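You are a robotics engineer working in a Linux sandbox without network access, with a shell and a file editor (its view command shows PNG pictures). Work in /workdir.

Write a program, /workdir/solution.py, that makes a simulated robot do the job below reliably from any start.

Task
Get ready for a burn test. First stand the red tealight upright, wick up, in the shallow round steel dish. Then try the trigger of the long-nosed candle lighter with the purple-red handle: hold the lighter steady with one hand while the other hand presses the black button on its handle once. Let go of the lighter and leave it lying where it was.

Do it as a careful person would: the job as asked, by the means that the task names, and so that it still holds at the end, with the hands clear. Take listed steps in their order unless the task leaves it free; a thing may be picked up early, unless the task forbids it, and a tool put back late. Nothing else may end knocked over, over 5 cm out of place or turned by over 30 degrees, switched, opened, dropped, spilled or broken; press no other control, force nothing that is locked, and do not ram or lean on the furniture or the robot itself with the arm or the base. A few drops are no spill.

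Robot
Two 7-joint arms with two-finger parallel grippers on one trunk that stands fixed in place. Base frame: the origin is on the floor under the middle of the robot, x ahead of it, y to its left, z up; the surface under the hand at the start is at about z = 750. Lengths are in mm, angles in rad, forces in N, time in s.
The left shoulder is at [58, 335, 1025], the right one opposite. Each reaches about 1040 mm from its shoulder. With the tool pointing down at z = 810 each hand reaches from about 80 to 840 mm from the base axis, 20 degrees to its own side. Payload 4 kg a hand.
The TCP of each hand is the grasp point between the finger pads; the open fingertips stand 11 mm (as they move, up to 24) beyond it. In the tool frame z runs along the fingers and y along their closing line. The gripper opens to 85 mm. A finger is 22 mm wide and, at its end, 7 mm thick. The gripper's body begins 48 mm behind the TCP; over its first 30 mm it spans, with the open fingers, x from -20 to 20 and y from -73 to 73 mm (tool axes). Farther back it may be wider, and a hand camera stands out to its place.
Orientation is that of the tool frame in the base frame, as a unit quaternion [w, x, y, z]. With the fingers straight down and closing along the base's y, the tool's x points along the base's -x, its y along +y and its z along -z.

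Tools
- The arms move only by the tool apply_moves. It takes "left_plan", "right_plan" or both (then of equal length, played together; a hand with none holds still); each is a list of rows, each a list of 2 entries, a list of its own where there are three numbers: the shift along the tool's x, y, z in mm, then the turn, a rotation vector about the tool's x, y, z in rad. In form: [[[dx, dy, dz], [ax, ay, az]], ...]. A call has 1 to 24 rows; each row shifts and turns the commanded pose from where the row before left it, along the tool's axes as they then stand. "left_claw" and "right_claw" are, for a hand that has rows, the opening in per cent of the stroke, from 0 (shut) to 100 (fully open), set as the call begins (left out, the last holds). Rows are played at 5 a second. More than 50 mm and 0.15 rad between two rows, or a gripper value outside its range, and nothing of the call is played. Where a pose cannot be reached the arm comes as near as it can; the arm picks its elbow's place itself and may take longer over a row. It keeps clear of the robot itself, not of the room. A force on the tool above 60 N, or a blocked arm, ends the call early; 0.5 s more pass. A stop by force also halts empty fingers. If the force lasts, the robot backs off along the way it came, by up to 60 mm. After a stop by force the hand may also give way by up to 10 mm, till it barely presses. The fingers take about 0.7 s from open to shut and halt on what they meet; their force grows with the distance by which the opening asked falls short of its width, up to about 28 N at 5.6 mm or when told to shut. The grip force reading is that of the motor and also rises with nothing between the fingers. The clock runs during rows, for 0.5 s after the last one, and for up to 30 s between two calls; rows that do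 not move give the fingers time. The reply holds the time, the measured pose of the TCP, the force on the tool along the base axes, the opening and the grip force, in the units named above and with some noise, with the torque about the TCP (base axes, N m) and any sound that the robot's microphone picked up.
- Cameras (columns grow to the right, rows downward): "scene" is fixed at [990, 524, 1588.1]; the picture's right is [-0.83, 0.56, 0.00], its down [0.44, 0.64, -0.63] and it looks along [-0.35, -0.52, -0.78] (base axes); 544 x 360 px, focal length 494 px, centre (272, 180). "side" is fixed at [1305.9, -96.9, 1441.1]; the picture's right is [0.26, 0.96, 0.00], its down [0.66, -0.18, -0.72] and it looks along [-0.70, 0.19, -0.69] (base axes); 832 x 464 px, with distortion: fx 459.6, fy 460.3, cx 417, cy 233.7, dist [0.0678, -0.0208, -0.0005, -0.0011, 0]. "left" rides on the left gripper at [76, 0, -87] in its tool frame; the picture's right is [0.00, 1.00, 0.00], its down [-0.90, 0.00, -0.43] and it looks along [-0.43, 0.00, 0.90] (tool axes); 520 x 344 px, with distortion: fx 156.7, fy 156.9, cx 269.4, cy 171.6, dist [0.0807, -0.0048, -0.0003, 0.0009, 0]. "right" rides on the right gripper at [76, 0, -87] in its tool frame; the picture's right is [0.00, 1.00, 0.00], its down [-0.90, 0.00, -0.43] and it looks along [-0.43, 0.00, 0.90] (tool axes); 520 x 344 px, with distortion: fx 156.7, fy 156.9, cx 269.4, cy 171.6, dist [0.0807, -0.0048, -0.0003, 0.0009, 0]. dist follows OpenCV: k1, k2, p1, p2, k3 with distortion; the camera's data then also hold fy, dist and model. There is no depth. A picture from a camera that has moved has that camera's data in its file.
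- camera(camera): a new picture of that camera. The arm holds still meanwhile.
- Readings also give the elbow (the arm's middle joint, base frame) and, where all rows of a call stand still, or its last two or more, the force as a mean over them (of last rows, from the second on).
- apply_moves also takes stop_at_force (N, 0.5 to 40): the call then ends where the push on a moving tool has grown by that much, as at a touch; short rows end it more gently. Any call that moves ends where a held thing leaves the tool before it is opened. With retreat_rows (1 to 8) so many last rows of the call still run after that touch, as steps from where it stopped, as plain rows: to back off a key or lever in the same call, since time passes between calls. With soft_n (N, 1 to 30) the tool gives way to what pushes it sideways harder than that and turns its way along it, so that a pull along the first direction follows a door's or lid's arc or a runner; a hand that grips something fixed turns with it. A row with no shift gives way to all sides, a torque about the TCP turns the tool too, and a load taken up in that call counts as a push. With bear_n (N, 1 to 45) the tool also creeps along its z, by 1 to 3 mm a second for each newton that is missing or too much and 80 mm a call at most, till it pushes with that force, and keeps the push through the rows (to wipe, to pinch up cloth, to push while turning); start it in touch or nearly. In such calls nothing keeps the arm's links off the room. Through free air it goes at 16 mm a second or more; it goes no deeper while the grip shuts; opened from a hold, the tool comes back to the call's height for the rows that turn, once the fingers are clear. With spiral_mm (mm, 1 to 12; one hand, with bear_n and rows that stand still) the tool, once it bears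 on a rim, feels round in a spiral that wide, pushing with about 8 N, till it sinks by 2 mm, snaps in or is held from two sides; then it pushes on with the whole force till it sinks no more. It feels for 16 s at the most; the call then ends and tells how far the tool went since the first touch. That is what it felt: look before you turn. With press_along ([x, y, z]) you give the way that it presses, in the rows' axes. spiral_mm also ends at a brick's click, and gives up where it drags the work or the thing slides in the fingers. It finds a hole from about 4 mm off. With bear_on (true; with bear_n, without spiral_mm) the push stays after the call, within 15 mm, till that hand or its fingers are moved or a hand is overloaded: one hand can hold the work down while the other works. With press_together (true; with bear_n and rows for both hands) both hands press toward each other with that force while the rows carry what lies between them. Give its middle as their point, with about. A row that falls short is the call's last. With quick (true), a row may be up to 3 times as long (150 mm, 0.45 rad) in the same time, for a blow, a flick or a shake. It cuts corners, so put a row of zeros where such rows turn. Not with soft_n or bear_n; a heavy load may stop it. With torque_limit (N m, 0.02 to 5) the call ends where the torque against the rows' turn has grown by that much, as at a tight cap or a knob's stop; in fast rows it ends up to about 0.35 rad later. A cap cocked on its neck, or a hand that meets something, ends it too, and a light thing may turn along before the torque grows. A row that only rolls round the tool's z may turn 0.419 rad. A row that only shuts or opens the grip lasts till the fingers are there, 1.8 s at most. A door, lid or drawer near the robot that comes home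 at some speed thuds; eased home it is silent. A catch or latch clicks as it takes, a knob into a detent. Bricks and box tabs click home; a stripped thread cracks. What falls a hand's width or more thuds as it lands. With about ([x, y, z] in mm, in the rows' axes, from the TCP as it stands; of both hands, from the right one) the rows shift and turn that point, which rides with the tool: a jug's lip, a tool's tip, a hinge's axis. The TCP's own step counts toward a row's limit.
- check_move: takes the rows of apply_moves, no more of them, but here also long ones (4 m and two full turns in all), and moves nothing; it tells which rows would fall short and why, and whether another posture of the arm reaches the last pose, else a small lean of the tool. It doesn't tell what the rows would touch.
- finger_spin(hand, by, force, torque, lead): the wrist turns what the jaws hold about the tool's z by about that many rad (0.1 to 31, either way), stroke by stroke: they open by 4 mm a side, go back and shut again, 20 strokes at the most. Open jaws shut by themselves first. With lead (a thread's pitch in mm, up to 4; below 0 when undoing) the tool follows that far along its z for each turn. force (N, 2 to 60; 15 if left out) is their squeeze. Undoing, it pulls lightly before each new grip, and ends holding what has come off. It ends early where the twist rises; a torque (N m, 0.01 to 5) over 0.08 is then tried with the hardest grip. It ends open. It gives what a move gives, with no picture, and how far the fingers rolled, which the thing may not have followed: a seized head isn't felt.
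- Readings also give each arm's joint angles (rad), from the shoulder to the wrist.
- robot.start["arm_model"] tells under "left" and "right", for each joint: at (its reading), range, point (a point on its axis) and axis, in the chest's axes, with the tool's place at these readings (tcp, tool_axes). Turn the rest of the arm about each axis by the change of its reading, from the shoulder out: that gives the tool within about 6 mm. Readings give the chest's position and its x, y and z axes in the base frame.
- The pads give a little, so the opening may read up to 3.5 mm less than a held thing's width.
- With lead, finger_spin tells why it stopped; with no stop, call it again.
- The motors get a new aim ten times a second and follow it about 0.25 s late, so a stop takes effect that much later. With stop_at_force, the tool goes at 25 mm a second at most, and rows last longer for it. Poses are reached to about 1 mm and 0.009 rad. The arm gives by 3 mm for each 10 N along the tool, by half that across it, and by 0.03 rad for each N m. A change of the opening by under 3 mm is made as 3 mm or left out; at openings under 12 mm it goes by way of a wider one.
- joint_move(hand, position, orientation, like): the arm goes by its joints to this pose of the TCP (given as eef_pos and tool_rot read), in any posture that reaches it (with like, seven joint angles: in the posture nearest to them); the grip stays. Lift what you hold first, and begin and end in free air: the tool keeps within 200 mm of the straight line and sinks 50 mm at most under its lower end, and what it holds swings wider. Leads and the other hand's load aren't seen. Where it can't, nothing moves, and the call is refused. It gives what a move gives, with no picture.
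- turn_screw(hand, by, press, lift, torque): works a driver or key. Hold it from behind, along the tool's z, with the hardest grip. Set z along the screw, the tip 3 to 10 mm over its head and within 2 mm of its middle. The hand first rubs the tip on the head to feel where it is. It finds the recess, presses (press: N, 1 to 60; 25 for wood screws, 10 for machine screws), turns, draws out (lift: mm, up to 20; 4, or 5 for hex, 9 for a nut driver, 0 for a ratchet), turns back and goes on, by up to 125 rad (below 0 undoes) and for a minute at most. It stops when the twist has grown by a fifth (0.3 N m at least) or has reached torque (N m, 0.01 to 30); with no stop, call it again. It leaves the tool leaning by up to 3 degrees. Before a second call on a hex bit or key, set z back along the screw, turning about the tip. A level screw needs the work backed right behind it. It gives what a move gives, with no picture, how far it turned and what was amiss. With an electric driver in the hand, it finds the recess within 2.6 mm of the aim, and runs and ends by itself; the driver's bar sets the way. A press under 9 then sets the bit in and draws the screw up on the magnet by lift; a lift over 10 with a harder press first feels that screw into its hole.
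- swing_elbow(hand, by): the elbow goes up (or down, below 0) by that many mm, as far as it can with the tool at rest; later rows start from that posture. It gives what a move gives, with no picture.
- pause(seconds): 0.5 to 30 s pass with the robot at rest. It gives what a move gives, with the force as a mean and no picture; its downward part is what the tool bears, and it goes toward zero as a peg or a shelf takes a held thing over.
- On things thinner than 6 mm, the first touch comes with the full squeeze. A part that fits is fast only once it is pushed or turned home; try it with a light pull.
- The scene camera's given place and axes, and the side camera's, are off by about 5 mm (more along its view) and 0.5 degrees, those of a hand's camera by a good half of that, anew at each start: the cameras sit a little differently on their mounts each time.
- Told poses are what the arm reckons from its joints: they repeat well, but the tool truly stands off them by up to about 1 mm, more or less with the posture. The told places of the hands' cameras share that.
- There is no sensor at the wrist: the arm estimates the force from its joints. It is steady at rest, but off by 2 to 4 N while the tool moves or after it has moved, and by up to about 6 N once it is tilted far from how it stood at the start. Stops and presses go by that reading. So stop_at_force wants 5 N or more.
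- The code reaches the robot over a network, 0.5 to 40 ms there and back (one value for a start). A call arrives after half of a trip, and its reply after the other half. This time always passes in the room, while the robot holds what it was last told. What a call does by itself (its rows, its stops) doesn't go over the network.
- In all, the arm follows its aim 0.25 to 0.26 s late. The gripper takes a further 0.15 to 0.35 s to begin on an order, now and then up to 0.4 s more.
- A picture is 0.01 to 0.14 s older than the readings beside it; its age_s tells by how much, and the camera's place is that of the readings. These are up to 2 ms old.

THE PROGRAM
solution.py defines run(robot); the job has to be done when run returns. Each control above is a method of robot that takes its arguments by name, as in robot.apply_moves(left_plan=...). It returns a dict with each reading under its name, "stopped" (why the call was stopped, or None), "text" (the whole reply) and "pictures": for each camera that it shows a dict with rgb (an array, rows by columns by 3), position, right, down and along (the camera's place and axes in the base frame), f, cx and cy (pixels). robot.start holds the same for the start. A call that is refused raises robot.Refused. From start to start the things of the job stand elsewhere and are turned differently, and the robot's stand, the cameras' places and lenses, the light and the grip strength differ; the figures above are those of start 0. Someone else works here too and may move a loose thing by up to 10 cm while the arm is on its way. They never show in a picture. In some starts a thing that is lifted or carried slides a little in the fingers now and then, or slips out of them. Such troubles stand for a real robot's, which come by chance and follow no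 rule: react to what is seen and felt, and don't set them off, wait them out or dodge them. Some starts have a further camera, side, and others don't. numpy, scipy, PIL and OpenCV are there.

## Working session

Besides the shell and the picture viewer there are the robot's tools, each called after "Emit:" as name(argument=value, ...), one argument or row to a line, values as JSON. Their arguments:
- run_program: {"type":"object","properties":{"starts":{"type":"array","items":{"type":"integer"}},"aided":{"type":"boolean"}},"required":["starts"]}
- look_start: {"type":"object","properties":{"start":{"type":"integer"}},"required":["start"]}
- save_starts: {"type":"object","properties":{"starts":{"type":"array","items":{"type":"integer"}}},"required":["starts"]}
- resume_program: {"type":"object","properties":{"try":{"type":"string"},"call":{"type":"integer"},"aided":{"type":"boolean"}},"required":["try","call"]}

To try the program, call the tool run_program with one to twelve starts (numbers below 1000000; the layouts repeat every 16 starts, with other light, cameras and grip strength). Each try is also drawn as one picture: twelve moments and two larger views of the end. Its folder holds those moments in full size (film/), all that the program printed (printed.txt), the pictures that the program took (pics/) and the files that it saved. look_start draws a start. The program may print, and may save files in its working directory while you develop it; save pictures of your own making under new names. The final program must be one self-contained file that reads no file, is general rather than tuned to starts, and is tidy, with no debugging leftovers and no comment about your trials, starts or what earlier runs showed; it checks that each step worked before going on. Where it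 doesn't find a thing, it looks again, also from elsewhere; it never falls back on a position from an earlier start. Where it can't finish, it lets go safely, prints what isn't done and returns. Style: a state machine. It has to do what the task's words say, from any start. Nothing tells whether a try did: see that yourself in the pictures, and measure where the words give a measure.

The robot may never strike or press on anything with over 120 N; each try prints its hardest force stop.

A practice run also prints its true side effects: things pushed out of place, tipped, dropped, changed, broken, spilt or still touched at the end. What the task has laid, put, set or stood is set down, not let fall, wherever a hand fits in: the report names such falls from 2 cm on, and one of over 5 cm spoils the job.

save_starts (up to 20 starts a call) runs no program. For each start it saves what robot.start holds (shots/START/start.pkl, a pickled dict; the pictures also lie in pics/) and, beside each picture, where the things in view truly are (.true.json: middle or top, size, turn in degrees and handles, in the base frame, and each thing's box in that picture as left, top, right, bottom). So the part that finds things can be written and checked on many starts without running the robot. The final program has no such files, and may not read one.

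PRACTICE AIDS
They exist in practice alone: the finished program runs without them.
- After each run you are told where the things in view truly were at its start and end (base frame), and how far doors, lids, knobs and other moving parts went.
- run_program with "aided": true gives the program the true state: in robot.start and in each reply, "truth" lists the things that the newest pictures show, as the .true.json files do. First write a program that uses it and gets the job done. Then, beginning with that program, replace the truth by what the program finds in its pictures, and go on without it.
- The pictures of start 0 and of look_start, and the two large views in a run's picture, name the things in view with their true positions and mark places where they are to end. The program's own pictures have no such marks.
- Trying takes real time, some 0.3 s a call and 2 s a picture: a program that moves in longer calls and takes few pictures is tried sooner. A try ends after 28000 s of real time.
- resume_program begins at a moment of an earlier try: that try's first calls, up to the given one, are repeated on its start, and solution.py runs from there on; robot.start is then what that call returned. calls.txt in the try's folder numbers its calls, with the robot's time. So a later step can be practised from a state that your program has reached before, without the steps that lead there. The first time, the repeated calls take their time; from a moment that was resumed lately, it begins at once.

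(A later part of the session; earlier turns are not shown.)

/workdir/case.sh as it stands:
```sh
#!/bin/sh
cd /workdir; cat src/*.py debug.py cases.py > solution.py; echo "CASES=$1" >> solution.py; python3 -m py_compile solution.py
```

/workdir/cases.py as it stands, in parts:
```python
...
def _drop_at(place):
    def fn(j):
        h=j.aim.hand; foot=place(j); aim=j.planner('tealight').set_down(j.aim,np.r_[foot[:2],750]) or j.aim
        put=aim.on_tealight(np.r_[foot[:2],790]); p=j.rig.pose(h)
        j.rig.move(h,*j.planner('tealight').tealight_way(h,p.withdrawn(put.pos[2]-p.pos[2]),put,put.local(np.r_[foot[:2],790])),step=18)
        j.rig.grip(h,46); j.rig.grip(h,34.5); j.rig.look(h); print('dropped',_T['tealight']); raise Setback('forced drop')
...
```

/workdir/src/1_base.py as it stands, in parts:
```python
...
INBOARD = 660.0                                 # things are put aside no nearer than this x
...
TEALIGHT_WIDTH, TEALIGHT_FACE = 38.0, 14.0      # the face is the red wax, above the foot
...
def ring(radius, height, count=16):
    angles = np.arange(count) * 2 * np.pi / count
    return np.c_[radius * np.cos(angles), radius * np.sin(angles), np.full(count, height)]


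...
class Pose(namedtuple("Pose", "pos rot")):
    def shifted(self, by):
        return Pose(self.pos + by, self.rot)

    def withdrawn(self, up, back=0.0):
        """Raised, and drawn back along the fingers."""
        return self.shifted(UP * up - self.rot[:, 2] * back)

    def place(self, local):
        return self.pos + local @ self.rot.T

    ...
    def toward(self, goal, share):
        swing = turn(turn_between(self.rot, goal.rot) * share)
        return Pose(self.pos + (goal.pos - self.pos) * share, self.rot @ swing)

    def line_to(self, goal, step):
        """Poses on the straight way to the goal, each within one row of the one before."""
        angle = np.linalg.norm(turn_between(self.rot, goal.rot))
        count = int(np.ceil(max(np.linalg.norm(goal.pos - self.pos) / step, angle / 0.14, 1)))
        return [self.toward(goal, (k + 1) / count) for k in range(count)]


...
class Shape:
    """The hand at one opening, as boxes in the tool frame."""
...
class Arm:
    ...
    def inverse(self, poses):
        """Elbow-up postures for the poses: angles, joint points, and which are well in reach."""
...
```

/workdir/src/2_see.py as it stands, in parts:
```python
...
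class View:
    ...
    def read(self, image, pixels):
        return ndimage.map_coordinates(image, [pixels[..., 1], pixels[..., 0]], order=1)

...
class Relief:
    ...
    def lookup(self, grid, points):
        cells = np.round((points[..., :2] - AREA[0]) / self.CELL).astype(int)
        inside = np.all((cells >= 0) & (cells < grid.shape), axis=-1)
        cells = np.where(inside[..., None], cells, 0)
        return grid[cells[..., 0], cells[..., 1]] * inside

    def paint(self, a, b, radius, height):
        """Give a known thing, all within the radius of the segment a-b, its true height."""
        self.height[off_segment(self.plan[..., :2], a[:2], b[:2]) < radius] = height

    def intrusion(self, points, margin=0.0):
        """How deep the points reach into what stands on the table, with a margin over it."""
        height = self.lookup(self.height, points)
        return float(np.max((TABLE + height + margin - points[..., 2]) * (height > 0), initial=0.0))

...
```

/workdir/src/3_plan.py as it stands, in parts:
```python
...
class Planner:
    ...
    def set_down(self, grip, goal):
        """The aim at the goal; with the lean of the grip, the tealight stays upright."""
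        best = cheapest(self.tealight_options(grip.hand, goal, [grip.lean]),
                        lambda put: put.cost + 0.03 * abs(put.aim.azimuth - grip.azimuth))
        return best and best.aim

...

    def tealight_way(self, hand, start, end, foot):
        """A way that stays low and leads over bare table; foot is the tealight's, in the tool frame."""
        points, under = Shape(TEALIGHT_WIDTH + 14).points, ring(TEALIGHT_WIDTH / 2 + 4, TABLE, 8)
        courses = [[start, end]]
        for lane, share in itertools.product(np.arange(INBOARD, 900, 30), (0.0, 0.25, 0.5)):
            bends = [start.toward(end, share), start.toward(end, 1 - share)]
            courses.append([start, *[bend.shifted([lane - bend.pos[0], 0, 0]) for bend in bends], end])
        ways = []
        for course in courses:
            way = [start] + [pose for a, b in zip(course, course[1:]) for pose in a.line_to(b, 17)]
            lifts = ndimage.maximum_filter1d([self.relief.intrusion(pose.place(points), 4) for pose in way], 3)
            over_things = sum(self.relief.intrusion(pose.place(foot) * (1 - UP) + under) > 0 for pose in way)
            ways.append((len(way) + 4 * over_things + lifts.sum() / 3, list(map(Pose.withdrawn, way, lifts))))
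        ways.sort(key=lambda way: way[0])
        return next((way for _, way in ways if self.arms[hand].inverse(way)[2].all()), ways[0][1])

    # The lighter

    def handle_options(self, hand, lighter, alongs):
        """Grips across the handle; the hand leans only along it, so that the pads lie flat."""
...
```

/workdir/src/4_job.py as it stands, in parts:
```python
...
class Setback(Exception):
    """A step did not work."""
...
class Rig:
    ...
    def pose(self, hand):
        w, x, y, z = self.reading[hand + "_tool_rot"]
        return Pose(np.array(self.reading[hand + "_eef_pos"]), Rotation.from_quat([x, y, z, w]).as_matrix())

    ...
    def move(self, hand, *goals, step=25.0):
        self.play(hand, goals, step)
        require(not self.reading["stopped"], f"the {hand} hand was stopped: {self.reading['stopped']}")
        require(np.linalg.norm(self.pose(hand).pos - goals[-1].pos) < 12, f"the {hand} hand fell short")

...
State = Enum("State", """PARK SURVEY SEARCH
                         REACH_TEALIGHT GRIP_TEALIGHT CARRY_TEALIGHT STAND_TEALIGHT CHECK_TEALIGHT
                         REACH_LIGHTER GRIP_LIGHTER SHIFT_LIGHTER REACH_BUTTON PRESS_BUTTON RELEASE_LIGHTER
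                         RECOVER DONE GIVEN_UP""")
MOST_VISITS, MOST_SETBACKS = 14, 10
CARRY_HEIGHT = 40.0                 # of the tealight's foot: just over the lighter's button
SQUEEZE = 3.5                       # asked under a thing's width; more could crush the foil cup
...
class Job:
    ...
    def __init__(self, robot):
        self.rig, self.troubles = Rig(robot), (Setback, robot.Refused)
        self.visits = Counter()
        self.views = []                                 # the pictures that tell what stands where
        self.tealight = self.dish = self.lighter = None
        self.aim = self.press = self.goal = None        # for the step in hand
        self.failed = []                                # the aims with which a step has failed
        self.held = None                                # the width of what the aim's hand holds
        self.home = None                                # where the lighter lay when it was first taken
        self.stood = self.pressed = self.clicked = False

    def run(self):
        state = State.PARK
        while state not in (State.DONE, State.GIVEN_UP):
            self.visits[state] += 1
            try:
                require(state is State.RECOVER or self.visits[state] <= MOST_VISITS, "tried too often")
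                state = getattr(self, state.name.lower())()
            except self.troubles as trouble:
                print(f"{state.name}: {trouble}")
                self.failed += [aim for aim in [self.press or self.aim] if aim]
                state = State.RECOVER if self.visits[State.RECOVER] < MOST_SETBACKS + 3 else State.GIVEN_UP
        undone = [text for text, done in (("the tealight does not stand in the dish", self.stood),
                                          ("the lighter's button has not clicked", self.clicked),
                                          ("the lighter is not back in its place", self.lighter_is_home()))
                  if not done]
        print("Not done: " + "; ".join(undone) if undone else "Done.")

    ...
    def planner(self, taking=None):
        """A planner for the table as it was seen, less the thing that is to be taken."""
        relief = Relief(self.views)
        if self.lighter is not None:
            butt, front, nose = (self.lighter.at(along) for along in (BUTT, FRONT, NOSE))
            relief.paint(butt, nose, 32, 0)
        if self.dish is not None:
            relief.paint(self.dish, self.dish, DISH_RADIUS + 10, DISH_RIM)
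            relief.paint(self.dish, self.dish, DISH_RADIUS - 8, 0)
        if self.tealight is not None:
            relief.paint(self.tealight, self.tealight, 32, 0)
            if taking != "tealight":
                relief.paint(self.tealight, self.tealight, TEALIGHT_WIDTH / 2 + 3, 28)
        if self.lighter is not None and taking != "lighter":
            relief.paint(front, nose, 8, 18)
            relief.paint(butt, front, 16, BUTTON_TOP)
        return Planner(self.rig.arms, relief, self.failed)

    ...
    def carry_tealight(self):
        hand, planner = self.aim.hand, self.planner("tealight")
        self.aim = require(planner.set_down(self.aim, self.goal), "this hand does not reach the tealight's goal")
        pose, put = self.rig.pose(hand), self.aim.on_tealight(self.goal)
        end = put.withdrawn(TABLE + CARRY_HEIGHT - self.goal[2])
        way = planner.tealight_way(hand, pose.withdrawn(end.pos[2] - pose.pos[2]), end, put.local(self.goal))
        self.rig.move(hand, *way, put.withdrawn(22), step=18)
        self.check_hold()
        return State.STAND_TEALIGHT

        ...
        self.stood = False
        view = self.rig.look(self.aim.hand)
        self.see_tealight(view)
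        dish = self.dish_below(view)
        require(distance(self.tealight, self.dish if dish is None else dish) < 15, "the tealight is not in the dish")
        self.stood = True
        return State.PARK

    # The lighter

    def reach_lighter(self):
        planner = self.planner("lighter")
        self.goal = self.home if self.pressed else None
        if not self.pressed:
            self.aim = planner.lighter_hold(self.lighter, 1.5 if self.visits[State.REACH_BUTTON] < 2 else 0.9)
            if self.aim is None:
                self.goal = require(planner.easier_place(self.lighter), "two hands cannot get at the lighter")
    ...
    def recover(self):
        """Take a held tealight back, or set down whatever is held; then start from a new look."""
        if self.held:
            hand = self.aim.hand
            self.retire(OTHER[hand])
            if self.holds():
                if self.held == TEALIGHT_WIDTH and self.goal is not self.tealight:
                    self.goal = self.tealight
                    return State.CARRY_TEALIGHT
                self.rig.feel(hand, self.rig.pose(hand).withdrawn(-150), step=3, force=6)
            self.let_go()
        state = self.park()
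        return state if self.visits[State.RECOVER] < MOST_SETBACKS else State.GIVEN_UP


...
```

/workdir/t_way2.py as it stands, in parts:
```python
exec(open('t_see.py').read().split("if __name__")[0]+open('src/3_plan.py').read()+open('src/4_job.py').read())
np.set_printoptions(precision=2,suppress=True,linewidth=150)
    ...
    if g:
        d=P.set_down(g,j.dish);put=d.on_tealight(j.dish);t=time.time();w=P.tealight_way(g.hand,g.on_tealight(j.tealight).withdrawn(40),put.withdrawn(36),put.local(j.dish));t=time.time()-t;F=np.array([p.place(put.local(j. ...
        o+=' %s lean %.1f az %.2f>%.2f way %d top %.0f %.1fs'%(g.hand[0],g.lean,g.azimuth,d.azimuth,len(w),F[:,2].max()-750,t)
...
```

Emit:
run_program(
  starts=[37,18,28,23],
  aided=true,
)

```text
start 37: the program ran to its end; ended at 393 s after 171 calls; force stops 0; side effects: red light tipped; picture: runs/016_start37/film.png
truly, at the start (base frame, mm): tealight middle [716.0, 107.0, 757.0], turned 105.0 degrees; burn dish top [751.0, -197.0, 754.0], turned -12.0 degrees; candle lighter middle [719.0, -28.0, 763.0], turned -34.0 degrees; lighter button middle [705.0, -19.0, 779.0], slid to -0.0 (shut 0.0, open 3.0); steel test dish middle [751.0, -197.0, 757.0], turned -12.0 degrees; spent tealight cup middle [797.0, 80.0, 757.0], turned -90.0 degrees
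truly, at the end (base frame, mm): 
truly, parts that move: lighter button slides from 0 (shut) to 3 (open) mm: -0 at the start, -0 to -0 on the way, -0 at the end; open box left corner flap turns from 90 (shut) to 0 (open) degrees: 2 at the start, 2 to 2 on the way, 2 at the end; open box left side flap turns from 90 (shut) to 0 (open) degrees: 7 at the start, 7 to 7 on the way, 7 at the end; bottom blank locking flap turns from 90 (shut) to 0 (open) degrees: -0 at the start, -0 to -0 on the way, -0 at the end; third blank locking flap turns from 90 (shut) to 0 (open) degrees: -0 at the start, -0 to -0 on the way, -0 at the end; second blank locking flap turns from 90 (shut) to 0 (open) degrees: -0 at the start, -0 to -0 on the way, -0 at the end; top blank locking flap turns from 90 (shut) to 0 (open) degrees: -0 at the start, -0 to -0 on the way, -0 at the end; top blank rim fold turns from 90 (shut) to 0 (open) degrees: -0 at the start, -0 to -0 on the way, -0 at the end
layout 5 onlighter(-40,16)
GRIP_TEALIGHT: the tealight is not between the fingers
dropped {'name': 'tealight', 'centre': [682.0, 16.0, 797.0], 'size': [38.0, 38.0, 15.0], 'yaw': 103.0, 'tilt': 1, 'foot_top_z': [789.0, 805.0]}
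CARRY_TEALIGHT: forced drop
Looking for the tealight
Looking for the tealight
Looking for the tealight
Looking for the tealight
Looking for the tealight
Looking for the tealight
Looking for the tealight
Looking for the tealight
Looking for the tealight
Looking for the tealight
Looking for the tealight
Looking for the tealight
Looking for the tealight
Looking for the tealight
Looking for the tealight
SEARCH: tried too often
Looking for the tealight
SEARCH: tried too often
Looking for the tealight
SEARCH: tried too often
Looking for the tealight
SEARCH: tried too often
Looking for the tealight
SEARCH: tried too often
Looking for the tealight
SEARCH: tried too often
Looking for the tealight
SEARCH: tried too often
Looking for the tealight
SEARCH: tried too often
Not done: the tealight does not stand in the dish; the lighter's button has not clicked

start 18: the program ran to its end; ended at 397 s after 171 calls; force stops 0; side effects: red light tipped; picture: runs/016_start18/film.png
truly, at the start (base frame, mm): tealight middle [647.0, 206.0, 757.0], turned 167.0 degrees; burn dish top [689.0, -185.0, 754.0], turned 90.0 degrees; candle lighter middle [615.0, 71.0, 763.0], turned 7.0 degrees; lighter button middle [598.0, 69.0, 779.0], slid to -0.0 (shut 0.0, open 3.0); steel test dish middle [689.0, -185.0, 757.0], turned 90.0 degrees
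truly, at the end (base frame, mm): tealight middle [655.0, 129.0, 757.0], turned -99.0 degrees; burn dish top [689.0, -185.0, 754.0], turned 90.0 degrees; candle lighter middle [615.0, 71.0, 763.0], turned 6.0 degrees; lighter button middle [598.0, 69.0, 779.0], slid to -0.0 (shut 0.0, open 3.0); steel test dish middle [689.0, -185.0, 757.0], turned 90.0 degrees; open box left side flap middle [837.0, 296.0, 755.0], turned to 7.0 degrees (shut 90.0, open 0.0); second blank locking flap middle [853.0, -391.0, 753.0], turned to -0.0 degrees (shut 90.0, open 0.0); third blank locking flap middle [855.0, -395.0, 755.0], turned to -0.0 degrees (shut 90.0, open 0.0); top blank locking flap middle [857.0, -393.0, 757.0], turned to -0.0 degrees (shut 90.0, open 0.0); bottom blank locking flap middle [851.0, -395.0, 751.0], turned to -0.0 degrees (shut 90.0, open 0.0); bottom blank rim fold middle [887.0, -394.0, 751.0], turned to -0.0 degrees (shut 90.0, open 0.0); top blank rim fold middle [893.0, -393.0, 757.0], turned to -0.0 degrees (shut 90.0, open 0.0); open box left corner flap middle [868.0, 181.0, 786.0], turned to 2.0 degrees (shut 90.0, open 0.0); spent tealight cup middle [780.0, 90.0, 757.0], turned -90.0 degrees
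truly, parts that move: lighter button slides from 0 (shut) to 3 (open) mm: -0 at the start, -0 to -0 on the way, -0 at the end; open box left side flap turns from 90 (shut) to 0 (open) degrees: 7 at the start, 7 to 7 on the way, 7 at the end; open box left corner flap turns from 90 (shut) to 0 (open) degrees: 2 at the start, 2 to 2 on the way, 2 at the end; second blank locking flap turns from 90 (shut) to 0 (open) degrees: -0 at the start, -0 to -0 on the way, -0 at the end; bottom blank locking flap turns from 90 (shut) to 0 (open) degrees: -0 at the start, -0 to -0 on the way, -0 at the end; top blank locking flap turns from 90 (shut) to 0 (open) degrees: -0 at the start, -0 to -0 on the way, -0 at the end; third blank locking flap turns from 90 (shut) to 0 (open) degrees: -0 at the start, -0 to -0 on the way, -0 at the end; bottom blank rim fold turns from 90 (shut) to 0 (open) degrees: -0 at the start, -0 to -0 on the way, -0 at the end
layout 2 onlighter(70,8)
GRIP_TEALIGHT: the tealight is not between the fingers
dropped {'name': 'tealight', 'centre': [655.0, 129.0, 757.0], 'size': [38.0, 38.0, 15.0], 'yaw': -99.0, 'tilt': 180, 'foot_top_z': [750.0, 765.0]}
CARRY_TEALIGHT: forced drop
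Looking for the tealight
Looking for the tealight
Looking for the tealight
Looking for the tealight
Looking for the tealight
Looking for the tealight
Looking for the tealight
Looking for the tealight
Looking for the tealight
Looking for the tealight
Looking for the tealight
Looking for the tealight
Looking for the tealight
Looking for the tealight
Looking for the tealight
SEARCH: tried too often
Looking for the tealight
SEARCH: tried too often
Looking for the tealight
SEARCH: tried too often
Looking for the tealight
SEARCH: tried too often
Looking for the tealight
SEARCH: tried too often
Looking for the tealight
SEARCH: tried too often
Looking for the tealight
SEARCH: tried too often
Looking for the tealight
SEARCH: tried too often
Not done: the tealight does not stand in the dish; the lighter's button has not clicked

start 28: the program ran to its end; ended at 276 s after 123 calls; force stops 0; side effects: none; picture: runs/016_start28/film.png
truly, at the start (base frame, mm): tealight middle [561.0, 101.0, 757.0], turned 47.0 degrees; burn dish top [773.0, -107.0, 754.0], turned 105.0 degrees; candle lighter middle [689.0, 209.0, 763.0], turned 110.0 degrees; lighter button middle [694.0, 193.0, 779.0], slid to -0.0 (shut 0.0, open 3.0); steel test dish middle [773.0, -107.0, 757.0], turned 105.0 degrees; spent tealight cup middle [780.0, 178.0, 757.0], turned -90.0 degrees; second blank locking flap middle [853.0, -291.0, 753.0], turned to -0.0 degrees (shut 90.0, open 0.0); bottom blank locking flap middle [851.0, -295.0, 751.0], turned to -0.0 degrees (shut 90.0, open 0.0); top blank locking flap middle [857.0, -293.0, 757.0], turned to -0.0 degrees (shut 90.0, open 0.0); third blank locking flap middle [855.0, -295.0, 755.0], turned to -0.0 degrees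 (shut 90.0, open 0.0); open box left corner flap middle [868.0, 281.0, 786.0], turned to 2.0 degrees (shut 90.0, open 0.0)
truly, at the end (base frame, mm): tealight middle [774.0, -107.0, 761.0], turned 81.0 degrees; burn dish top [773.0, -107.0, 754.0], turned 105.0 degrees; candle lighter middle [690.0, 209.0, 763.0], turned 110.0 degrees; lighter button middle [695.0, 193.0, 779.0], slid to -0.0 (shut 0.0, open 3.0); open box left side flap middle [837.0, 396.0, 755.0], turned to 7.0 degrees (shut 90.0, open 0.0); spent tealight cup middle [780.0, 178.0, 757.0], turned -90.0 degrees; open box left corner flap middle [868.0, 281.0, 786.0], turned to 2.0 degrees (shut 90.0, open 0.0); third blank locking flap middle [855.0, -295.0, 755.0], turned to -0.0 degrees (shut 90.0, open 0.0); bottom blank locking flap middle [851.0, -295.0, 751.0], turned to -0.0 degrees (shut 90.0, open 0.0); top blank locking flap middle [857.0, -293.0, 757.0], turned to -0.0 degrees (shut 90.0, open 0.0); second blank locking flap middle [853.0, -291.0, 753.0], turned to -0.0 degrees (shut 90.0, open 0.0); bottom blank rim fold middle [887.0, -294.0, 751.0], turned to -0.0 degrees (shut 90.0, open 0.0); steel test dish middle [773.0, -107.0, 757.0], turned 105.0 degrees; second blank rim fold middle [889.0, -291.0, 753.0], turned to -0.0 degrees (shut 90.0, open 0.0); top blank rim fold middle [893.0, -293.0, 757.0], turned to -0.0 degrees (shut 90.0, open 0.0)
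truly, parts that move: lighter button slides from 0 (shut) to 3 (open) mm: -0 at the start, -0 to 3 on the way, -0 at the end; second blank locking flap turns from 90 (shut) to 0 (open) degrees: -0 at the start, -0 to -0 on the way, -0 at the end; bottom blank locking flap turns from 90 (shut) to 0 (open) degrees: -0 at the start, -0 to -0 on the way, -0 at the end; top blank locking flap turns from 90 (shut) to 0 (open) degrees: -0 at the start, -0 to -0 on the way, -0 at the end; third blank locking flap turns from 90 (shut) to 0 (open) degrees: -0 at the start, -0 to -0 on the way, -0 at the end; open box left corner flap turns from 90 (shut) to 0 (open) degrees: 2 at the start, 2 to 2 on the way, 2 at the end; open box left side flap turns from 90 (shut) to 0 (open) degrees: 7 at the start, 7 to 7 on the way, 7 at the end; bottom blank rim fold turns from 90 (shut) to 0 (open) degrees: -0 at the start, -0 to -0 on the way, -0 at the end
layout 12 dishoff(60,-70);lighteroff(40,70,0.5)
CARRY_TEALIGHT: this hand does not reach the tealight's goal
Done.

start 23: the program ran to its end; ended at 162 s after 70 calls; force stops 0; side effects: none; picture: runs/016_start23/film.png
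truly, at the start (base frame, mm): tealight middle [769.0, 314.0, 757.0], turned 23.0 degrees; burn dish top [766.0, 82.0, 754.0], turned -170.0 degrees; candle lighter middle [693.0, -198.0, 763.0], turned 55.0 degrees; lighter button middle [683.0, -212.0, 779.0], slid to -0.0 (shut 0.0, open 3.0); steel test dish middle [766.0, 82.0, 757.0], turned -170.0 degrees; bottom blank locking flap middle [901.0, -295.0, 751.0], turned to -0.0 degrees (shut 90.0, open 0.0); second blank locking flap middle [903.0, -291.0, 753.0], turned to -0.0 degrees (shut 90.0, open 0.0); third blank locking flap middle [905.0, -295.0, 755.0], turned to -0.0 degrees (shut 90.0, open 0.0); top blank locking flap middle [907.0, -293.0, 757.0], turned to -0.0 degrees (shut 90.0, open 0.0); top blank rim fold middle [943.0, -293.0, 757.0], turned to -0.0 degrees (shut 90.0, open 0.0)
truly, at the end (base frame, mm): tealight middle [767.0, 82.0, 761.0], turned -25.0 degrees; burn dish top [766.0, 82.0, 754.0], turned -170.0 degrees; candle lighter middle [693.0, -198.0, 763.0], turned 55.0 degrees; lighter button middle [683.0, -212.0, 779.0], slid to -0.0 (shut 0.0, open 3.0); open box left side flap middle [887.0, 397.0, 755.0], turned to 7.0 degrees (shut 90.0, open 0.0); open box left corner flap middle [918.0, 281.0, 786.0], turned to 2.0 degrees (shut 90.0, open 0.0); bottom blank locking flap middle [901.0, -295.0, 751.0], turned to -0.0 degrees (shut 90.0, open 0.0); third blank locking flap middle [905.0, -295.0, 755.0], turned to -0.0 degrees (shut 90.0, open 0.0); steel test dish middle [766.0, 82.0, 757.0], turned -170.0 degrees; second blank locking flap middle [903.0, -291.0, 753.0], turned to -0.0 degrees (shut 90.0, open 0.0); top blank locking flap middle [907.0, -293.0,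 757.0], turned to -0.0 degrees (shut 90.0, open 0.0)
truly, parts that move: lighter button slides from 0 (shut) to 3 (open) mm: -0 at the start, -0 to 3 on the way, -0 at the end; bottom blank locking flap turns from 90 (shut) to 0 (open) degrees: -0 at the start, -0 to -0 on the way, -0 at the end; second blank locking flap turns from 90 (shut) to 0 (open) degrees: -0 at the start, -0 to -0 on the way, -0 at the end; third blank locking flap turns from 90 (shut) to 0 (open) degrees: -0 at the start, -0 to -0 on the way, -0 at the end; top blank locking flap turns from 90 (shut) to 0 (open) degrees: -0 at the start, -0 to -0 on the way, -0 at the end; top blank rim fold turns from 90 (shut) to 0 (open) degrees: -0 at the start, -0 to -0 on the way, -0 at the end; open box left side flap turns from 90 (shut) to 0 (open) degrees: 7 at the start, 7 to 7 on the way, 7 at the end; open box left corner flap turns from 90 (shut) to 0 (open) degrees: 2 at the start, 2 to 2 on the way, 2 at the end
layout 7 blind();dishoff(-50,80)
blind
Done.
```

View /workdir/runs/016_start37/film.png

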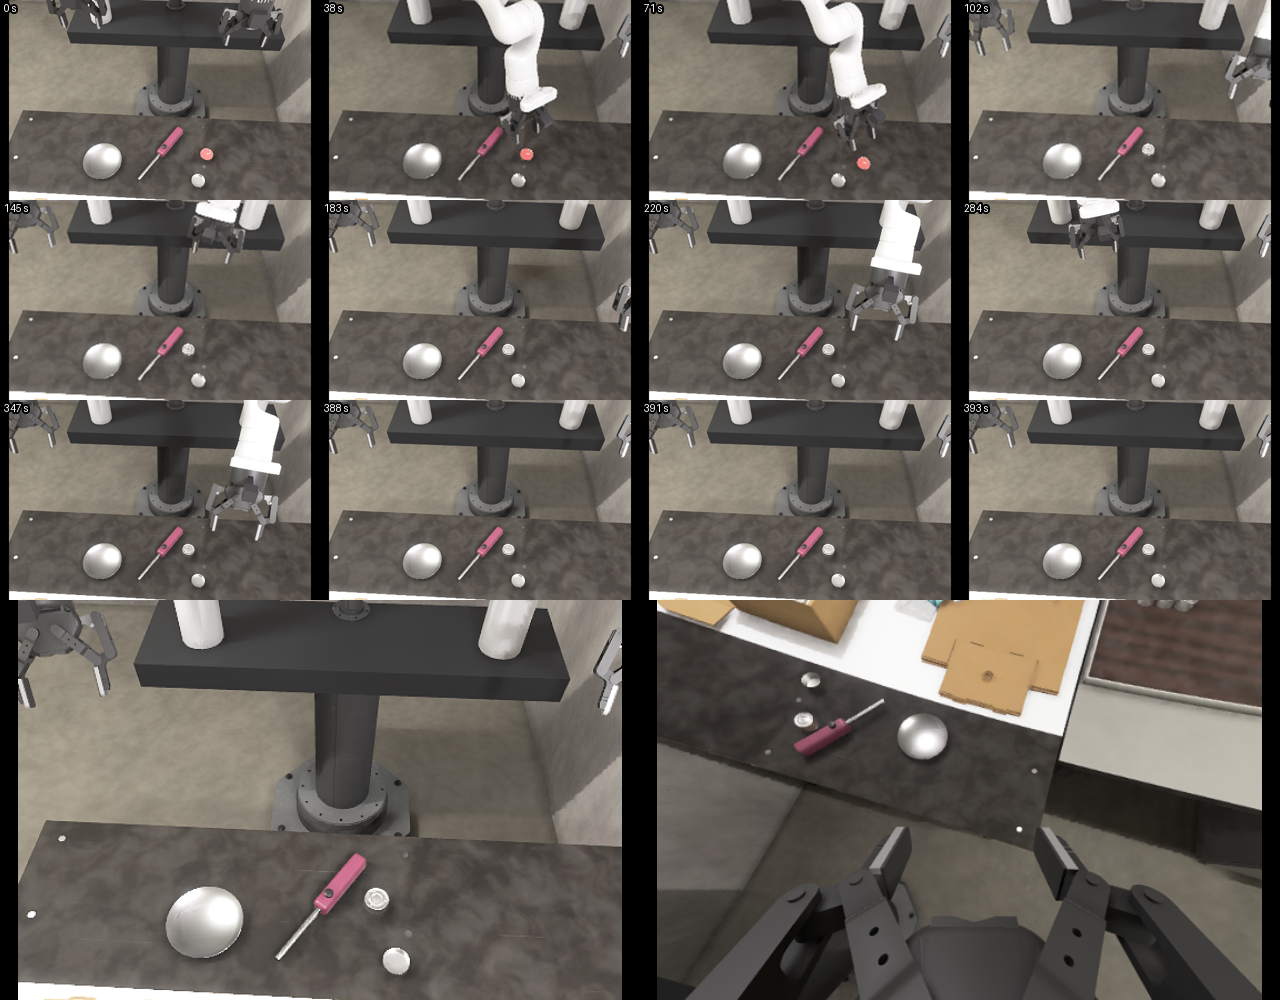

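```bash
cd /workdir && python3 - <<'EOF'
p='src/3_plan.py';s=open(p).read()
a=s.index('    def tealight_way(');b=s.index('    # The lighter')
s=s[:a]+'''    def tealight_way(self, hand, start, end, foot):
        """A way that stays low and leads over bare table; foot is the tealight's, in the tool frame."""
        outline, around = ring(TEALIGHT_WIDTH / 2 + 2, 0.0, 10), ring(10.0, 0.0, 6)[:, None]
        points = np.vstack([Shape(TEALIGHT_WIDTH).points, foot + outline @ end.rot])
        courses = [[start, end]]
        for lane, share in itertools.product(np.arange(INBOARD, 900, 25), (0.0, 0.25, 0.5)):
            bends = [start.toward(end, share), start.toward(end, 1 - share)]
            courses.append([start, *[bend.shifted([lane - bend.pos[0], 0, 0]) for bend in bends], end])
        ways = []
        for course in courses:
            way = [start] + [pose for a, b in zip(course, course[1:]) for pose in a.line_to(b, 17)]
            lifts = [self.relief.intrusion(pose.place(points) + around, 8) for pose in way]
            below = sum(self.relief.lookup(self.relief.height, pose.place(foot) + outline).max() for pose in way)
            ways.append((len(way) + (sum(lifts) + below) / 3,
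                         list(map(Pose.withdrawn, way, ndimage.maximum_filter1d(lifts, 3)))))
        ways.sort(key=lambda way: way[0])
        return next((way for _, way in ways if self.arms[hand].inverse(way)[2].all()), ways[0][1])

'''+s[b:]
open(p,'w').write(s)
p='src/4_job.py';s=open(p).read()
s=s.replace("CARRY_HEIGHT = 40.0                 # of the tealight's foot: just over the lighter's button","CARRY_HEIGHT = 25.0                 # of the tealight's foot: well over the dish's rim")
s=s.replace("self.rig.move(hand, *way, put.withdrawn(22), step=18)","self.rig.move(hand, *way, end, step=18)")
a=s.index('        state = State.PARK\n');b=s.index('        undone = [')
s=s[:a]+'''        state = State.PARK
        while state not in (State.DONE, State.GIVEN_UP):
            self.visits[state] += 1
            try:
                if state is not State.RECOVER and self.visits[state] > MOST_VISITS:
                    self.patience = min(self.patience, 1)
                    raise Setback("tried too often")
                state = getattr(self, state.name.lower())()
            except self.troubles as trouble:
                print(f"{state.name}: {trouble}")
                self.failed += [aim for aim in [self.press or self.aim] if aim]
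                self.patience -= 1
                state = State.RECOVER if self.patience > -4 else State.GIVEN_UP
'''+s[b:]
s=s.replace("        self.visits = Counter()\n","        self.visits = Counter()\n        self.patience = MOST_SETBACKS                   # at zero it only lets go and parks\n")
s=s.replace("return state if self.visits[State.RECOVER] < MOST_SETBACKS else State.GIVEN_UP","return state if self.patience > 0 else State.GIVEN_UP")
open(p,'w').write(s)
s=open('t_way2.py').read().replace("withdrawn(40),put.withdrawn(36)","withdrawn(25),put.withdrawn(21)").replace("f[2]-790","f[2]-775");open('t_way2.py','w').write(s)
s=open('cases.py').read().replace("np.r_[foot[:2],790]","np.r_[foot[:2],775]");open('cases.py','w').write(s)
EOF
python3 t_way2.py $(seq 0 15)
```

```text
 0 T T r lean 0.7 az 0.57>0.30 way 33 top 25 0.2s
 1 T T r lean 0.8 az 0.45>-0.06 way 16 top 25 0.2s
 2 T T r lean 0.4 az 0.74>-0.02 way 26 top 26 0.2s
 3 T T r lean 0.8 az 0.07>0.21 way 24 top 25 0.2s
 4 T T r lean 0.9 az 0.30>0.01 way 34 top 88 0.2s
 5 T T r lean 0.3 az 0.59>0.45 way 23 top 26 0.2s
 6 T T r lean 0.8 az 0.92>0.06 way 23 top 25 0.2s
 7 T T l lean 0.2 az -0.03>-0.59 way 15 top 25 0.1s
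 8 T T l lean 0.0 az -0.33>-0.49 way 9 top 25 0.2s
 9 T T l lean 0.9 az 0.39>-0.69 way 32 top 25 0.2s
10 T T r lean 0.5 az 0.76>0.08 way 23 top 25 0.2s
11 T T l lean 0.9 az -0.69>0.02 way 33 top 88 0.2s
12 T T r lean 0.2 az 0.72>0.81 way 19 top 25 0.2s
13 T T l lean 0.7 az 0.07>-0.45 way 27 top 29 0.2s
14 T T r lean 0.4 az 0.69>0.38 way 22 top 76 0.4s
15 T T r lean 0.6 az 1.09>0.57 way 20 top 25 0.1s
```

View /workdir/v/a.png

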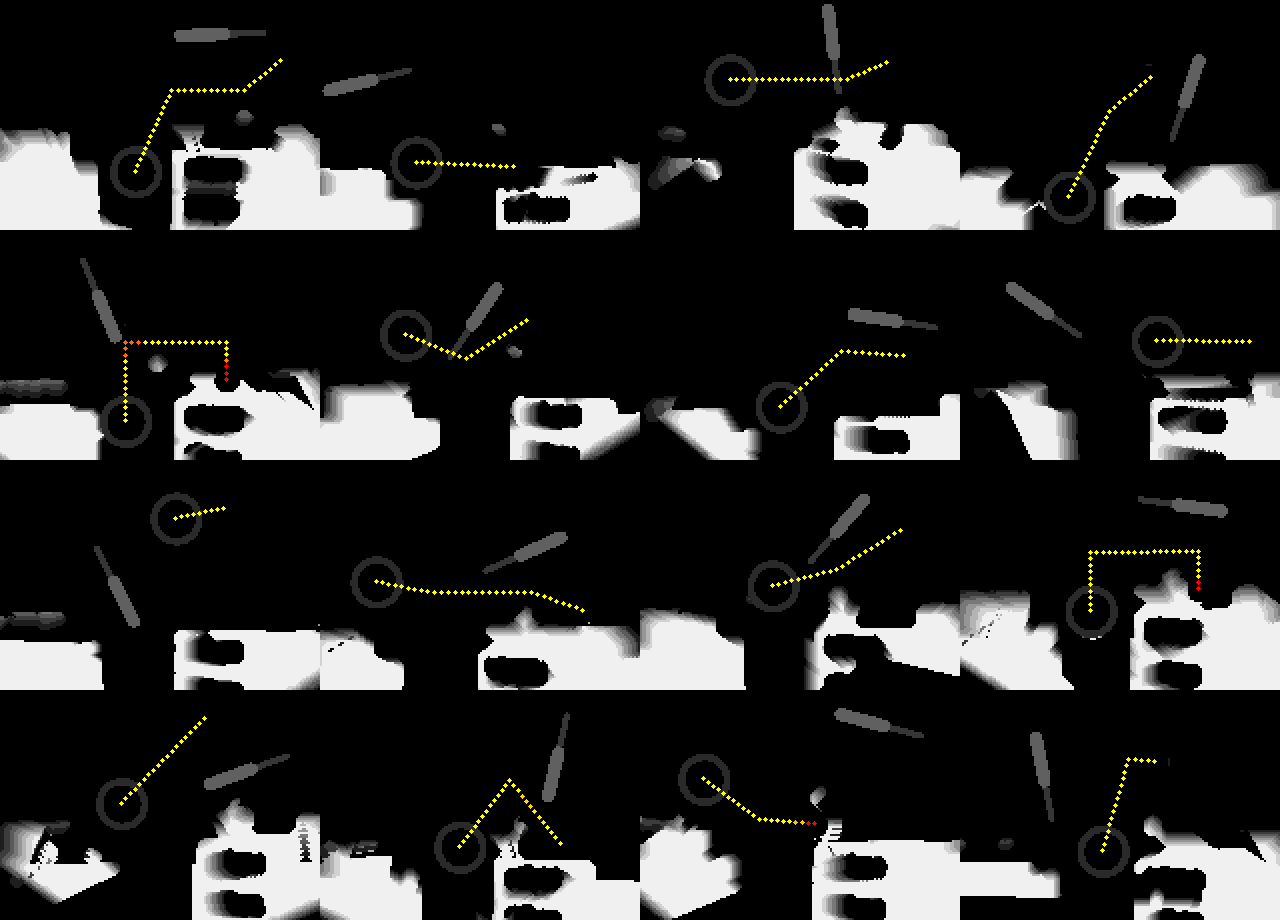

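```bash
cd /workdir && python3 - <<'EOF'
p='src/4_job.py';s=open(p).read()
s=s.replace('''            relief.paint(self.tealight, self.tealight, 32, 0)
''','''            relief.paint(self.tealight, self.tealight, 50 if self.held == TEALIGHT_WIDTH else 32, 0)
''')
open(p,'w').write(s)
s=open('t_way2.py').read().replace("        d=P.set_down(","        j.held=38.0;P=j.planner('tealight');d=P.set_down(");open('t_way2.py','w').write(s)
EOF
python3 t_way2.py $(seq 0 15); ./case.sh "{5:'onlighter(75,6)',2:'onlighter(70,8)',10:'rim(46)',15:'rim(64)'}"
```

```text
 0 T T r lean 0.7 az 0.57>0.30 way 33 top 25 0.2s
 1 T T r lean 0.8 az 0.45>-0.06 way 16 top 25 0.2s
 2 T T r lean 0.4 az 0.74>-0.02 way 26 top 26 0.2s
 3 T T r lean 0.8 az 0.07>0.21 way 24 top 25 0.2s
 4 T T r lean 0.9 az 0.30>0.01 way 34 top 54 0.2s
 5 T T r lean 0.3 az 0.59>0.45 way 23 top 26 0.2s
 6 T T r lean 0.8 az 0.92>0.06 way 23 top 25 0.2s
 7 T T l lean 0.2 az -0.03>-0.59 way 15 top 25 0.1s
 8 T T l lean 0.0 az -0.33>-0.49 way 9 top 25 0.2s
 9 T T l lean 0.9 az 0.39>-0.69 way 32 top 25 0.2s
10 T T r lean 0.5 az 0.76>0.08 way 23 top 25 0.2s
11 T T l lean 0.9 az -0.69>0.02 way 33 top 25 0.2s
12 T T r lean 0.2 az 0.72>0.81 way 19 top 25 0.2s
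13 T T l lean 0.7 az 0.07>-0.45 way 27 top 29 0.2s
14 T T r lean 0.4 az 0.69>0.38 way 22 top 31 0.2s
15 T T r lean 0.6 az 1.09>0.57 way 20 top 25 0.1s
```

Emit:
run_program(
  starts=[53,34,42,47],
  aided=true,
)

```text
start 53: the program ran to its end; ended at 356 s after 130 calls; force stops 0; side effects: red light tipped; picture: runs/017_start53/film.png
truly, at the start (base frame, mm): tealight middle [716.0, 107.0, 757.0], turned 105.0 degrees; burn dish top [751.0, -197.0, 754.0], turned -12.0 degrees; candle lighter middle [719.0, -28.0, 763.0], turned -34.0 degrees; lighter button middle [705.0, -19.0, 779.0], slid to -0.0 (shut 0.0, open 3.0); spent tealight cup middle [797.0, 80.0, 757.0], turned -90.0 degrees; open box left corner flap middle [918.0, 280.0, 786.0], turned to 2.0 degrees (shut 90.0, open 0.0); steel test dish middle [751.0, -197.0, 757.0], turned -12.0 degrees; open box left side flap middle [887.0, 396.0, 755.0], turned to 7.0 degrees (shut 90.0, open 0.0)
truly, at the end (base frame, mm): tealight middle [801.0, -23.0, 757.0], turned -157.0 degrees; burn dish top [751.0, -197.0, 754.0], turned -12.0 degrees; candle lighter middle [719.0, -28.0, 763.0], turned -35.0 degrees; lighter button middle [705.0, -19.0, 779.0], slid to -0.0 (shut 0.0, open 3.0); steel test dish middle [751.0, -197.0, 757.0], turned -12.0 degrees; open box left side flap middle [887.0, 396.0, 755.0], turned to 7.0 degrees (shut 90.0, open 0.0); open box left corner flap middle [918.0, 280.0, 786.0], turned to 2.0 degrees (shut 90.0, open 0.0); bottom blank locking flap middle [901.0, -295.0, 751.0], turned to -0.0 degrees (shut 90.0, open 0.0); third blank locking flap middle [905.0, -295.0, 755.0], turned to -0.0 degrees (shut 90.0, open 0.0); second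 blank locking flap middle [903.0, -291.0, 753.0], turned to -0.0 degrees (shut 90.0, open 0.0); top blank locking flap middle [907.0, -293.0, 757.0], turned to -0.0 degrees (shut 90.0, open 0.0)
truly, parts that move: lighter button slides from 0 (shut) to 3 (open) mm: -0 at the start, -0 to -0 on the way, -0 at the end; open box left corner flap turns from 90 (shut) to 0 (open) degrees: 2 at the start, 2 to 2 on the way, 2 at the end; open box left side flap turns from 90 (shut) to 0 (open) degrees: 7 at the start, 7 to 7 on the way, 7 at the end; bottom blank locking flap turns from 90 (shut) to 0 (open) degrees: -0 at the start, -0 to -0 on the way, -0 at the end; third blank locking flap turns from 90 (shut) to 0 (open) degrees: -0 at the start, -0 to -0 on the way, -0 at the end; second blank locking flap turns from 90 (shut) to 0 (open) degrees: -0 at the start, -0 to -0 on the way, -0 at the end; top blank locking flap turns from 90 (shut) to 0 (open) degrees: -0 at the start, -0 to -0 on the way, -0 at the end; top blank rim fold turns from 90 (shut) to 0 (open) degrees: -0 at the start, -0 to -0 on the way, -0 at the end
layout 5 onlighter(75,6)
dropped {'name': 'tealight', 'centre': [801.0, -23.0, 757.0], 'size': [38.0, 38.0, 15.0], 'yaw': -157.0, 'tilt': 180, 'foot_top_z': [750.0, 765.0]}
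CARRY_TEALIGHT: forced drop
Looking for the tealight
Looking for the tealight
Looking for the tealight
Looking for the tealight
Looking for the tealight
Looking for the tealight
Looking for the tealight
Looking for the tealight
Looking for the tealight
Looking for the tealight
Looking for the tealight
Looking for the tealight
Looking for the tealight
Looking for the tealight
Looking for the tealight
SEARCH: tried too often
Not done: the tealight does not stand in the dish; the lighter's button has not clicked

start 34: the program ran to its end; ended at 324 s after 130 calls; force stops 0; side effects: red light tipped; picture: runs/017_start34/film.png
truly, at the start (base frame, mm): tealight middle [647.0, 206.0, 757.0], turned 167.0 degrees; burn dish top [689.0, -185.0, 754.0], turned 90.0 degrees; candle lighter middle [615.0, 71.0, 763.0], turned 7.0 degrees; lighter button middle [598.0, 69.0, 779.0], slid to -0.0 (shut 0.0, open 3.0); open box left side flap middle [837.0, 296.0, 755.0], turned to 7.0 degrees (shut 90.0, open 0.0); steel test dish middle [689.0, -185.0, 757.0], turned 90.0 degrees; spent tealight cup middle [780.0, 90.0, 757.0], turned -90.0 degrees; open box left corner flap middle [868.0, 181.0, 786.0], turned to 2.0 degrees (shut 90.0, open 0.0)
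truly, at the end (base frame, mm): tealight middle [665.0, 99.0, 768.0], turned -165.0 degrees; burn dish top [689.0, -185.0, 754.0], turned 90.0 degrees; candle lighter middle [613.0, 74.0, 763.0], turned 13.0 degrees; lighter button middle [597.0, 70.0, 779.0], slid to -0.0 (shut 0.0, open 3.0); steel test dish middle [689.0, -185.0, 757.0], turned 90.0 degrees; open box left side flap middle [837.0, 296.0, 755.0], turned to 7.0 degrees (shut 90.0, open 0.0); second blank locking flap middle [853.0, -391.0, 753.0], turned to -0.0 degrees (shut 90.0, open 0.0); third blank locking flap middle [855.0, -395.0, 755.0], turned to -0.0 degrees (shut 90.0, open 0.0); top blank locking flap middle [857.0, -393.0, 757.0], turned to -0.0 degrees (shut 90.0, open 0.0); bottom blank locking flap middle [851.0, -395.0, 751.0], turned to -0.0 degrees (shut 90.0, open 0.0); top blank rim fold middle [893.0, -393.0, 757.0], turned to -0.0 degrees (shut 90.0, open 0.0); open box left corner flap middle [868.0, 181.0, 786.0], turned to 2.0 degrees (shut 90.0, open 0.0); spent tealight cup middle [780.0, 90.0, 757.0], turned -90.0 degrees
truly, parts that move: lighter button slides from 0 (shut) to 3 (open) mm: -0 at the start, -0 to -0 on the way, -0 at the end; open box left side flap turns from 90 (shut) to 0 (open) degrees: 7 at the start, 7 to 7 on the way, 7 at the end; open box left corner flap turns from 90 (shut) to 0 (open) degrees: 2 at the start, 2 to 2 on the way, 2 at the end; second blank locking flap turns from 90 (shut) to 0 (open) degrees: -0 at the start, -0 to -0 on the way, -0 at the end; third blank locking flap turns from 90 (shut) to 0 (open) degrees: -0 at the start, -0 to -0 on the way, -0 at the end; top blank locking flap turns from 90 (shut) to 0 (open) degrees: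 -0 at the start, -0 to -0 on the way, -0 at the end; bottom blank locking flap turns from 90 (shut) to 0 (open) degrees: -0 at the start, -0 to -0 on the way, -0 at the end; top blank rim fold turns from 90 (shut) to 0 (open) degrees: -0 at the start, -0 to -0 on the way, -0 at the end
layout 2 onlighter(70,8)
dropped {'name': 'tealight', 'centre': [666.0, 89.0, 768.0], 'size': [38.0, 38.0, 15.0], 'yaw': 139.0, 'tilt': 45, 'foot_top_z': [745.0, 792.0]}
CARRY_TEALIGHT: forced drop
REACH_TEALIGHT: the tealight is not where it was seen
REACH_TEALIGHT: the tealight is not where it was seen
REACH_TEALIGHT: the tealight is not where it was seen
REACH_TEALIGHT: the tealight is not where it was seen
GRIP_TEALIGHT: the hand does not hold the thing
REACH_TEALIGHT: the tealight is not where it was seen
REACH_TEALIGHT: the tealight is not where it was seen
REACH_TEALIGHT: the tealight is not where it was seen
REACH_TEALIGHT: the tealight is not where it was seen
Not done: the tealight does not stand in the dish; the lighter's button has not clicked

start 42: the program ran to its end; ended at 182 s after 84 calls; force stops 0; side effects: none; picture: runs/017_start42/film.png
truly, at the start (base frame, mm): tealight middle [666.0, 241.0, 757.0], turned 99.0 degrees; burn dish top [804.0, -79.0, 754.0], turned 171.0 degrees; candle lighter middle [663.0, 81.0, 763.0], turned -41.0 degrees; lighter button middle [651.0, 92.0, 779.0], slid to -0.0 (shut 0.0, open 3.0)
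truly, at the end (base frame, mm): tealight middle [805.0, -83.0, 761.0], turned 73.0 degrees; burn dish top [806.0, -81.0, 754.0], turned 173.0 degrees; candle lighter middle [664.0, 82.0, 763.0], turned -40.0 degrees; lighter button middle [652.0, 92.0, 779.0], slid to -0.0 (shut 0.0, open 3.0); open box left side flap middle [887.0, 346.0, 755.0], turned to 7.0 degrees (shut 90.0, open 0.0); bottom blank locking flap middle [901.0, -345.0, 751.0], turned to -0.0 degrees (shut 90.0, open 0.0); second blank locking flap middle [903.0, -341.0, 753.0], turned to -0.0 degrees (shut 90.0, open 0.0); third blank locking flap middle [905.0, -345.0, 755.0], turned to -0.0 degrees (shut 90.0, open 0.0); top blank locking flap middle [907.0, -343.0, 757.0], turned to -0.0 degrees (shut 90.0, open 0.0); open box left corner flap middle [918.0, 230.0, 786.0], turned to 2.0 degrees (shut 90.0, open 0.0)
truly, parts that move: lighter button slides from 0 (shut) to 3 (open) mm: -0 at the start, -0 to 3 on the way, -0 at the end; open box left side flap turns from 90 (shut) to 0 (open) degrees: 7 at the start, 7 to 7 on the way, 7 at the end; open box left corner flap turns from 90 (shut) to 0 (open) degrees: 2 at the start, 2 to 2 on the way, 2 at the end; bottom blank locking flap turns from 90 (shut) to 0 (open) degrees: -0 at the start, -0 to -0 on the way, -0 at the end; second blank locking flap turns from 90 (shut) to 0 (open) degrees: -0 at the start, -0 to -0 on the way, -0 at the end; third blank locking flap turns from 90 (shut) to 0 (open) degrees: -0 at the start, -0 to -0 on the way, -0 at the end; top blank locking flap turns from 90 (shut) to 0 (open) degrees: -0 at the start, -0 to -0 on the way, -0 at the end; bottom blank left front corner flap turns from 90 (shut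) to 0 (open) degrees: 0 at the start, 0 to 0 on the way, 0 at the end
layout 10 rim(46)
dropped {'name': 'tealight', 'centre': [797.0, -58.0, 761.0], 'size': [38.0, 38.0, 15.0], 'yaw': 71.0, 'tilt': 0, 'foot_top_z': [754.0, 769.0]}
CARRY_TEALIGHT: forced drop
Done.

start 47: the program ran to its end; ended at 196 s after 88 calls; force stops 0; side effects: none; picture: runs/017_start47/film.png
truly, at the start (base frame, mm): tealight middle [668.0, 77.0, 757.0], turned -29.0 degrees; burn dish top [892.0, -54.0, 754.0], turned -74.0 degrees; candle lighter middle [708.0, -203.0, 763.0], turned 11.0 degrees; lighter button middle [691.0, -206.0, 779.0], slid to -0.0 (shut 0.0, open 3.0)
truly, at the end (base frame, mm): tealight middle [888.0, -56.0, 761.0], turned -18.0 degrees; burn dish top [887.0, -52.0, 754.0], turned -76.0 degrees; candle lighter middle [708.0, -202.0, 763.0], turned 11.0 degrees; lighter button middle [691.0, -206.0, 779.0], slid to -0.0 (shut 0.0, open 3.0); open box left side flap middle [887.0, 346.0, 755.0], turned to 7.0 degrees (shut 90.0, open 0.0); bottom blank locking flap middle [901.0, -345.0, 751.0], turned to -0.0 degrees (shut 90.0, open 0.0); second blank locking flap middle [903.0, -341.0, 753.0], turned to -0.0 degrees (shut 90.0, open 0.0); third blank locking flap middle [905.0, -345.0, 755.0], turned to -0.0 degrees (shut 90.0, open 0.0); top blank locking flap middle [907.0, -343.0, 757.0], turned to -0.0 degrees (shut 90.0, open 0.0); open box left corner flap middle [918.0, 230.0, 786.0], turned to 2.0 degrees (shut 90.0, open 0.0)
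truly, parts that move: lighter button slides from 0 (shut) to 3 (open) mm: -0 at the start, -0 to 3 on the way, -0 at the end; open box left side flap turns from 90 (shut) to 0 (open) degrees: 7 at the start, 7 to 7 on the way, 7 at the end; open box left corner flap turns from 90 (shut) to 0 (open) degrees: 2 at the start, 2 to 2 on the way, 2 at the end; bottom blank locking flap turns from 90 (shut) to 0 (open) degrees: -0 at the start, -0 to -0 on the way, -0 at the end; second blank locking flap turns from 90 (shut) to 0 (open) degrees: -0 at the start, -0 to -0 on the way, -0 at the end; third blank locking flap turns from 90 (shut) to 0 (open) degrees: -0 at the start, -0 to -0 on the way, -0 at the end; top blank locking flap turns from 90 (shut) to 0 (open) degrees: -0 at the start, -0 to -0 on the way, -0 at the end; bottom blank rim fold turns from 90 (shut) to 0 (open) degrees: -0 at the start, -0 to -0 on the way, -0 at the end
layout 15 rim(64)
dropped {'name': 'tealight', 'centre': [835.0, -21.0, 765.0], 'size': [38.0, 38.0, 15.0], 'yaw': -12.0, 'tilt': 28, 'foot_top_z': [747.0, 784.0]}
CARRY_TEALIGHT: forced drop
Done.
```

```bash
cd /workdir && sed -i 's|ways.append((len(way) + (sum(lifts) + below) / 3,|ways.append((len(way) + sum(lifts) / 3 + below,|' src/3_plan.py && grep -n "ways.append" src/3_plan.py && python3 t_way2.py $(seq 0 15)
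```

```text
131:            ways.append((len(way) + sum(lifts) / 3 + below,
 0 T T r lean 0.7 az 0.57>0.30 way 33 top 25 0.2s
 1 T T r lean 0.8 az 0.45>-0.06 way 16 top 25 0.2s
 2 T T r lean 0.4 az 0.74>-0.02 way 26 top 26 0.2s
 3 T T r lean 0.8 az 0.07>0.21 way 32 top 25 0.2s
 4 T T r lean 0.9 az 0.30>0.01 way 39 top 54 0.2s
 5 T T r lean 0.3 az 0.59>0.45 way 23 top 26 0.2s
 6 T T r lean 0.8 az 0.92>0.06 way 23 top 25 0.2s
 7 T T l lean 0.2 az -0.03>-0.59 way 15 top 25 0.1s
 8 T T l lean 0.0 az -0.33>-0.49 way 9 top 25 0.2s
 9 T T l lean 0.9 az 0.39>-0.69 way 32 top 25 0.2s
10 T T r lean 0.5 az 0.76>0.08 way 23 top 25 0.2s
11 T T l lean 0.9 az -0.69>0.02 way 33 top 25 0.2s
12 T T r lean 0.2 az 0.72>0.81 way 19 top 25 0.2s
13 T T l lean 0.7 az 0.07>-0.45 way 27 top 29 0.2s
14 T T r lean 0.4 az 0.69>0.38 way 22 top 31 0.2s
15 T T r lean 0.6 az 1.09>0.57 way 20 top 25 0.1s
```

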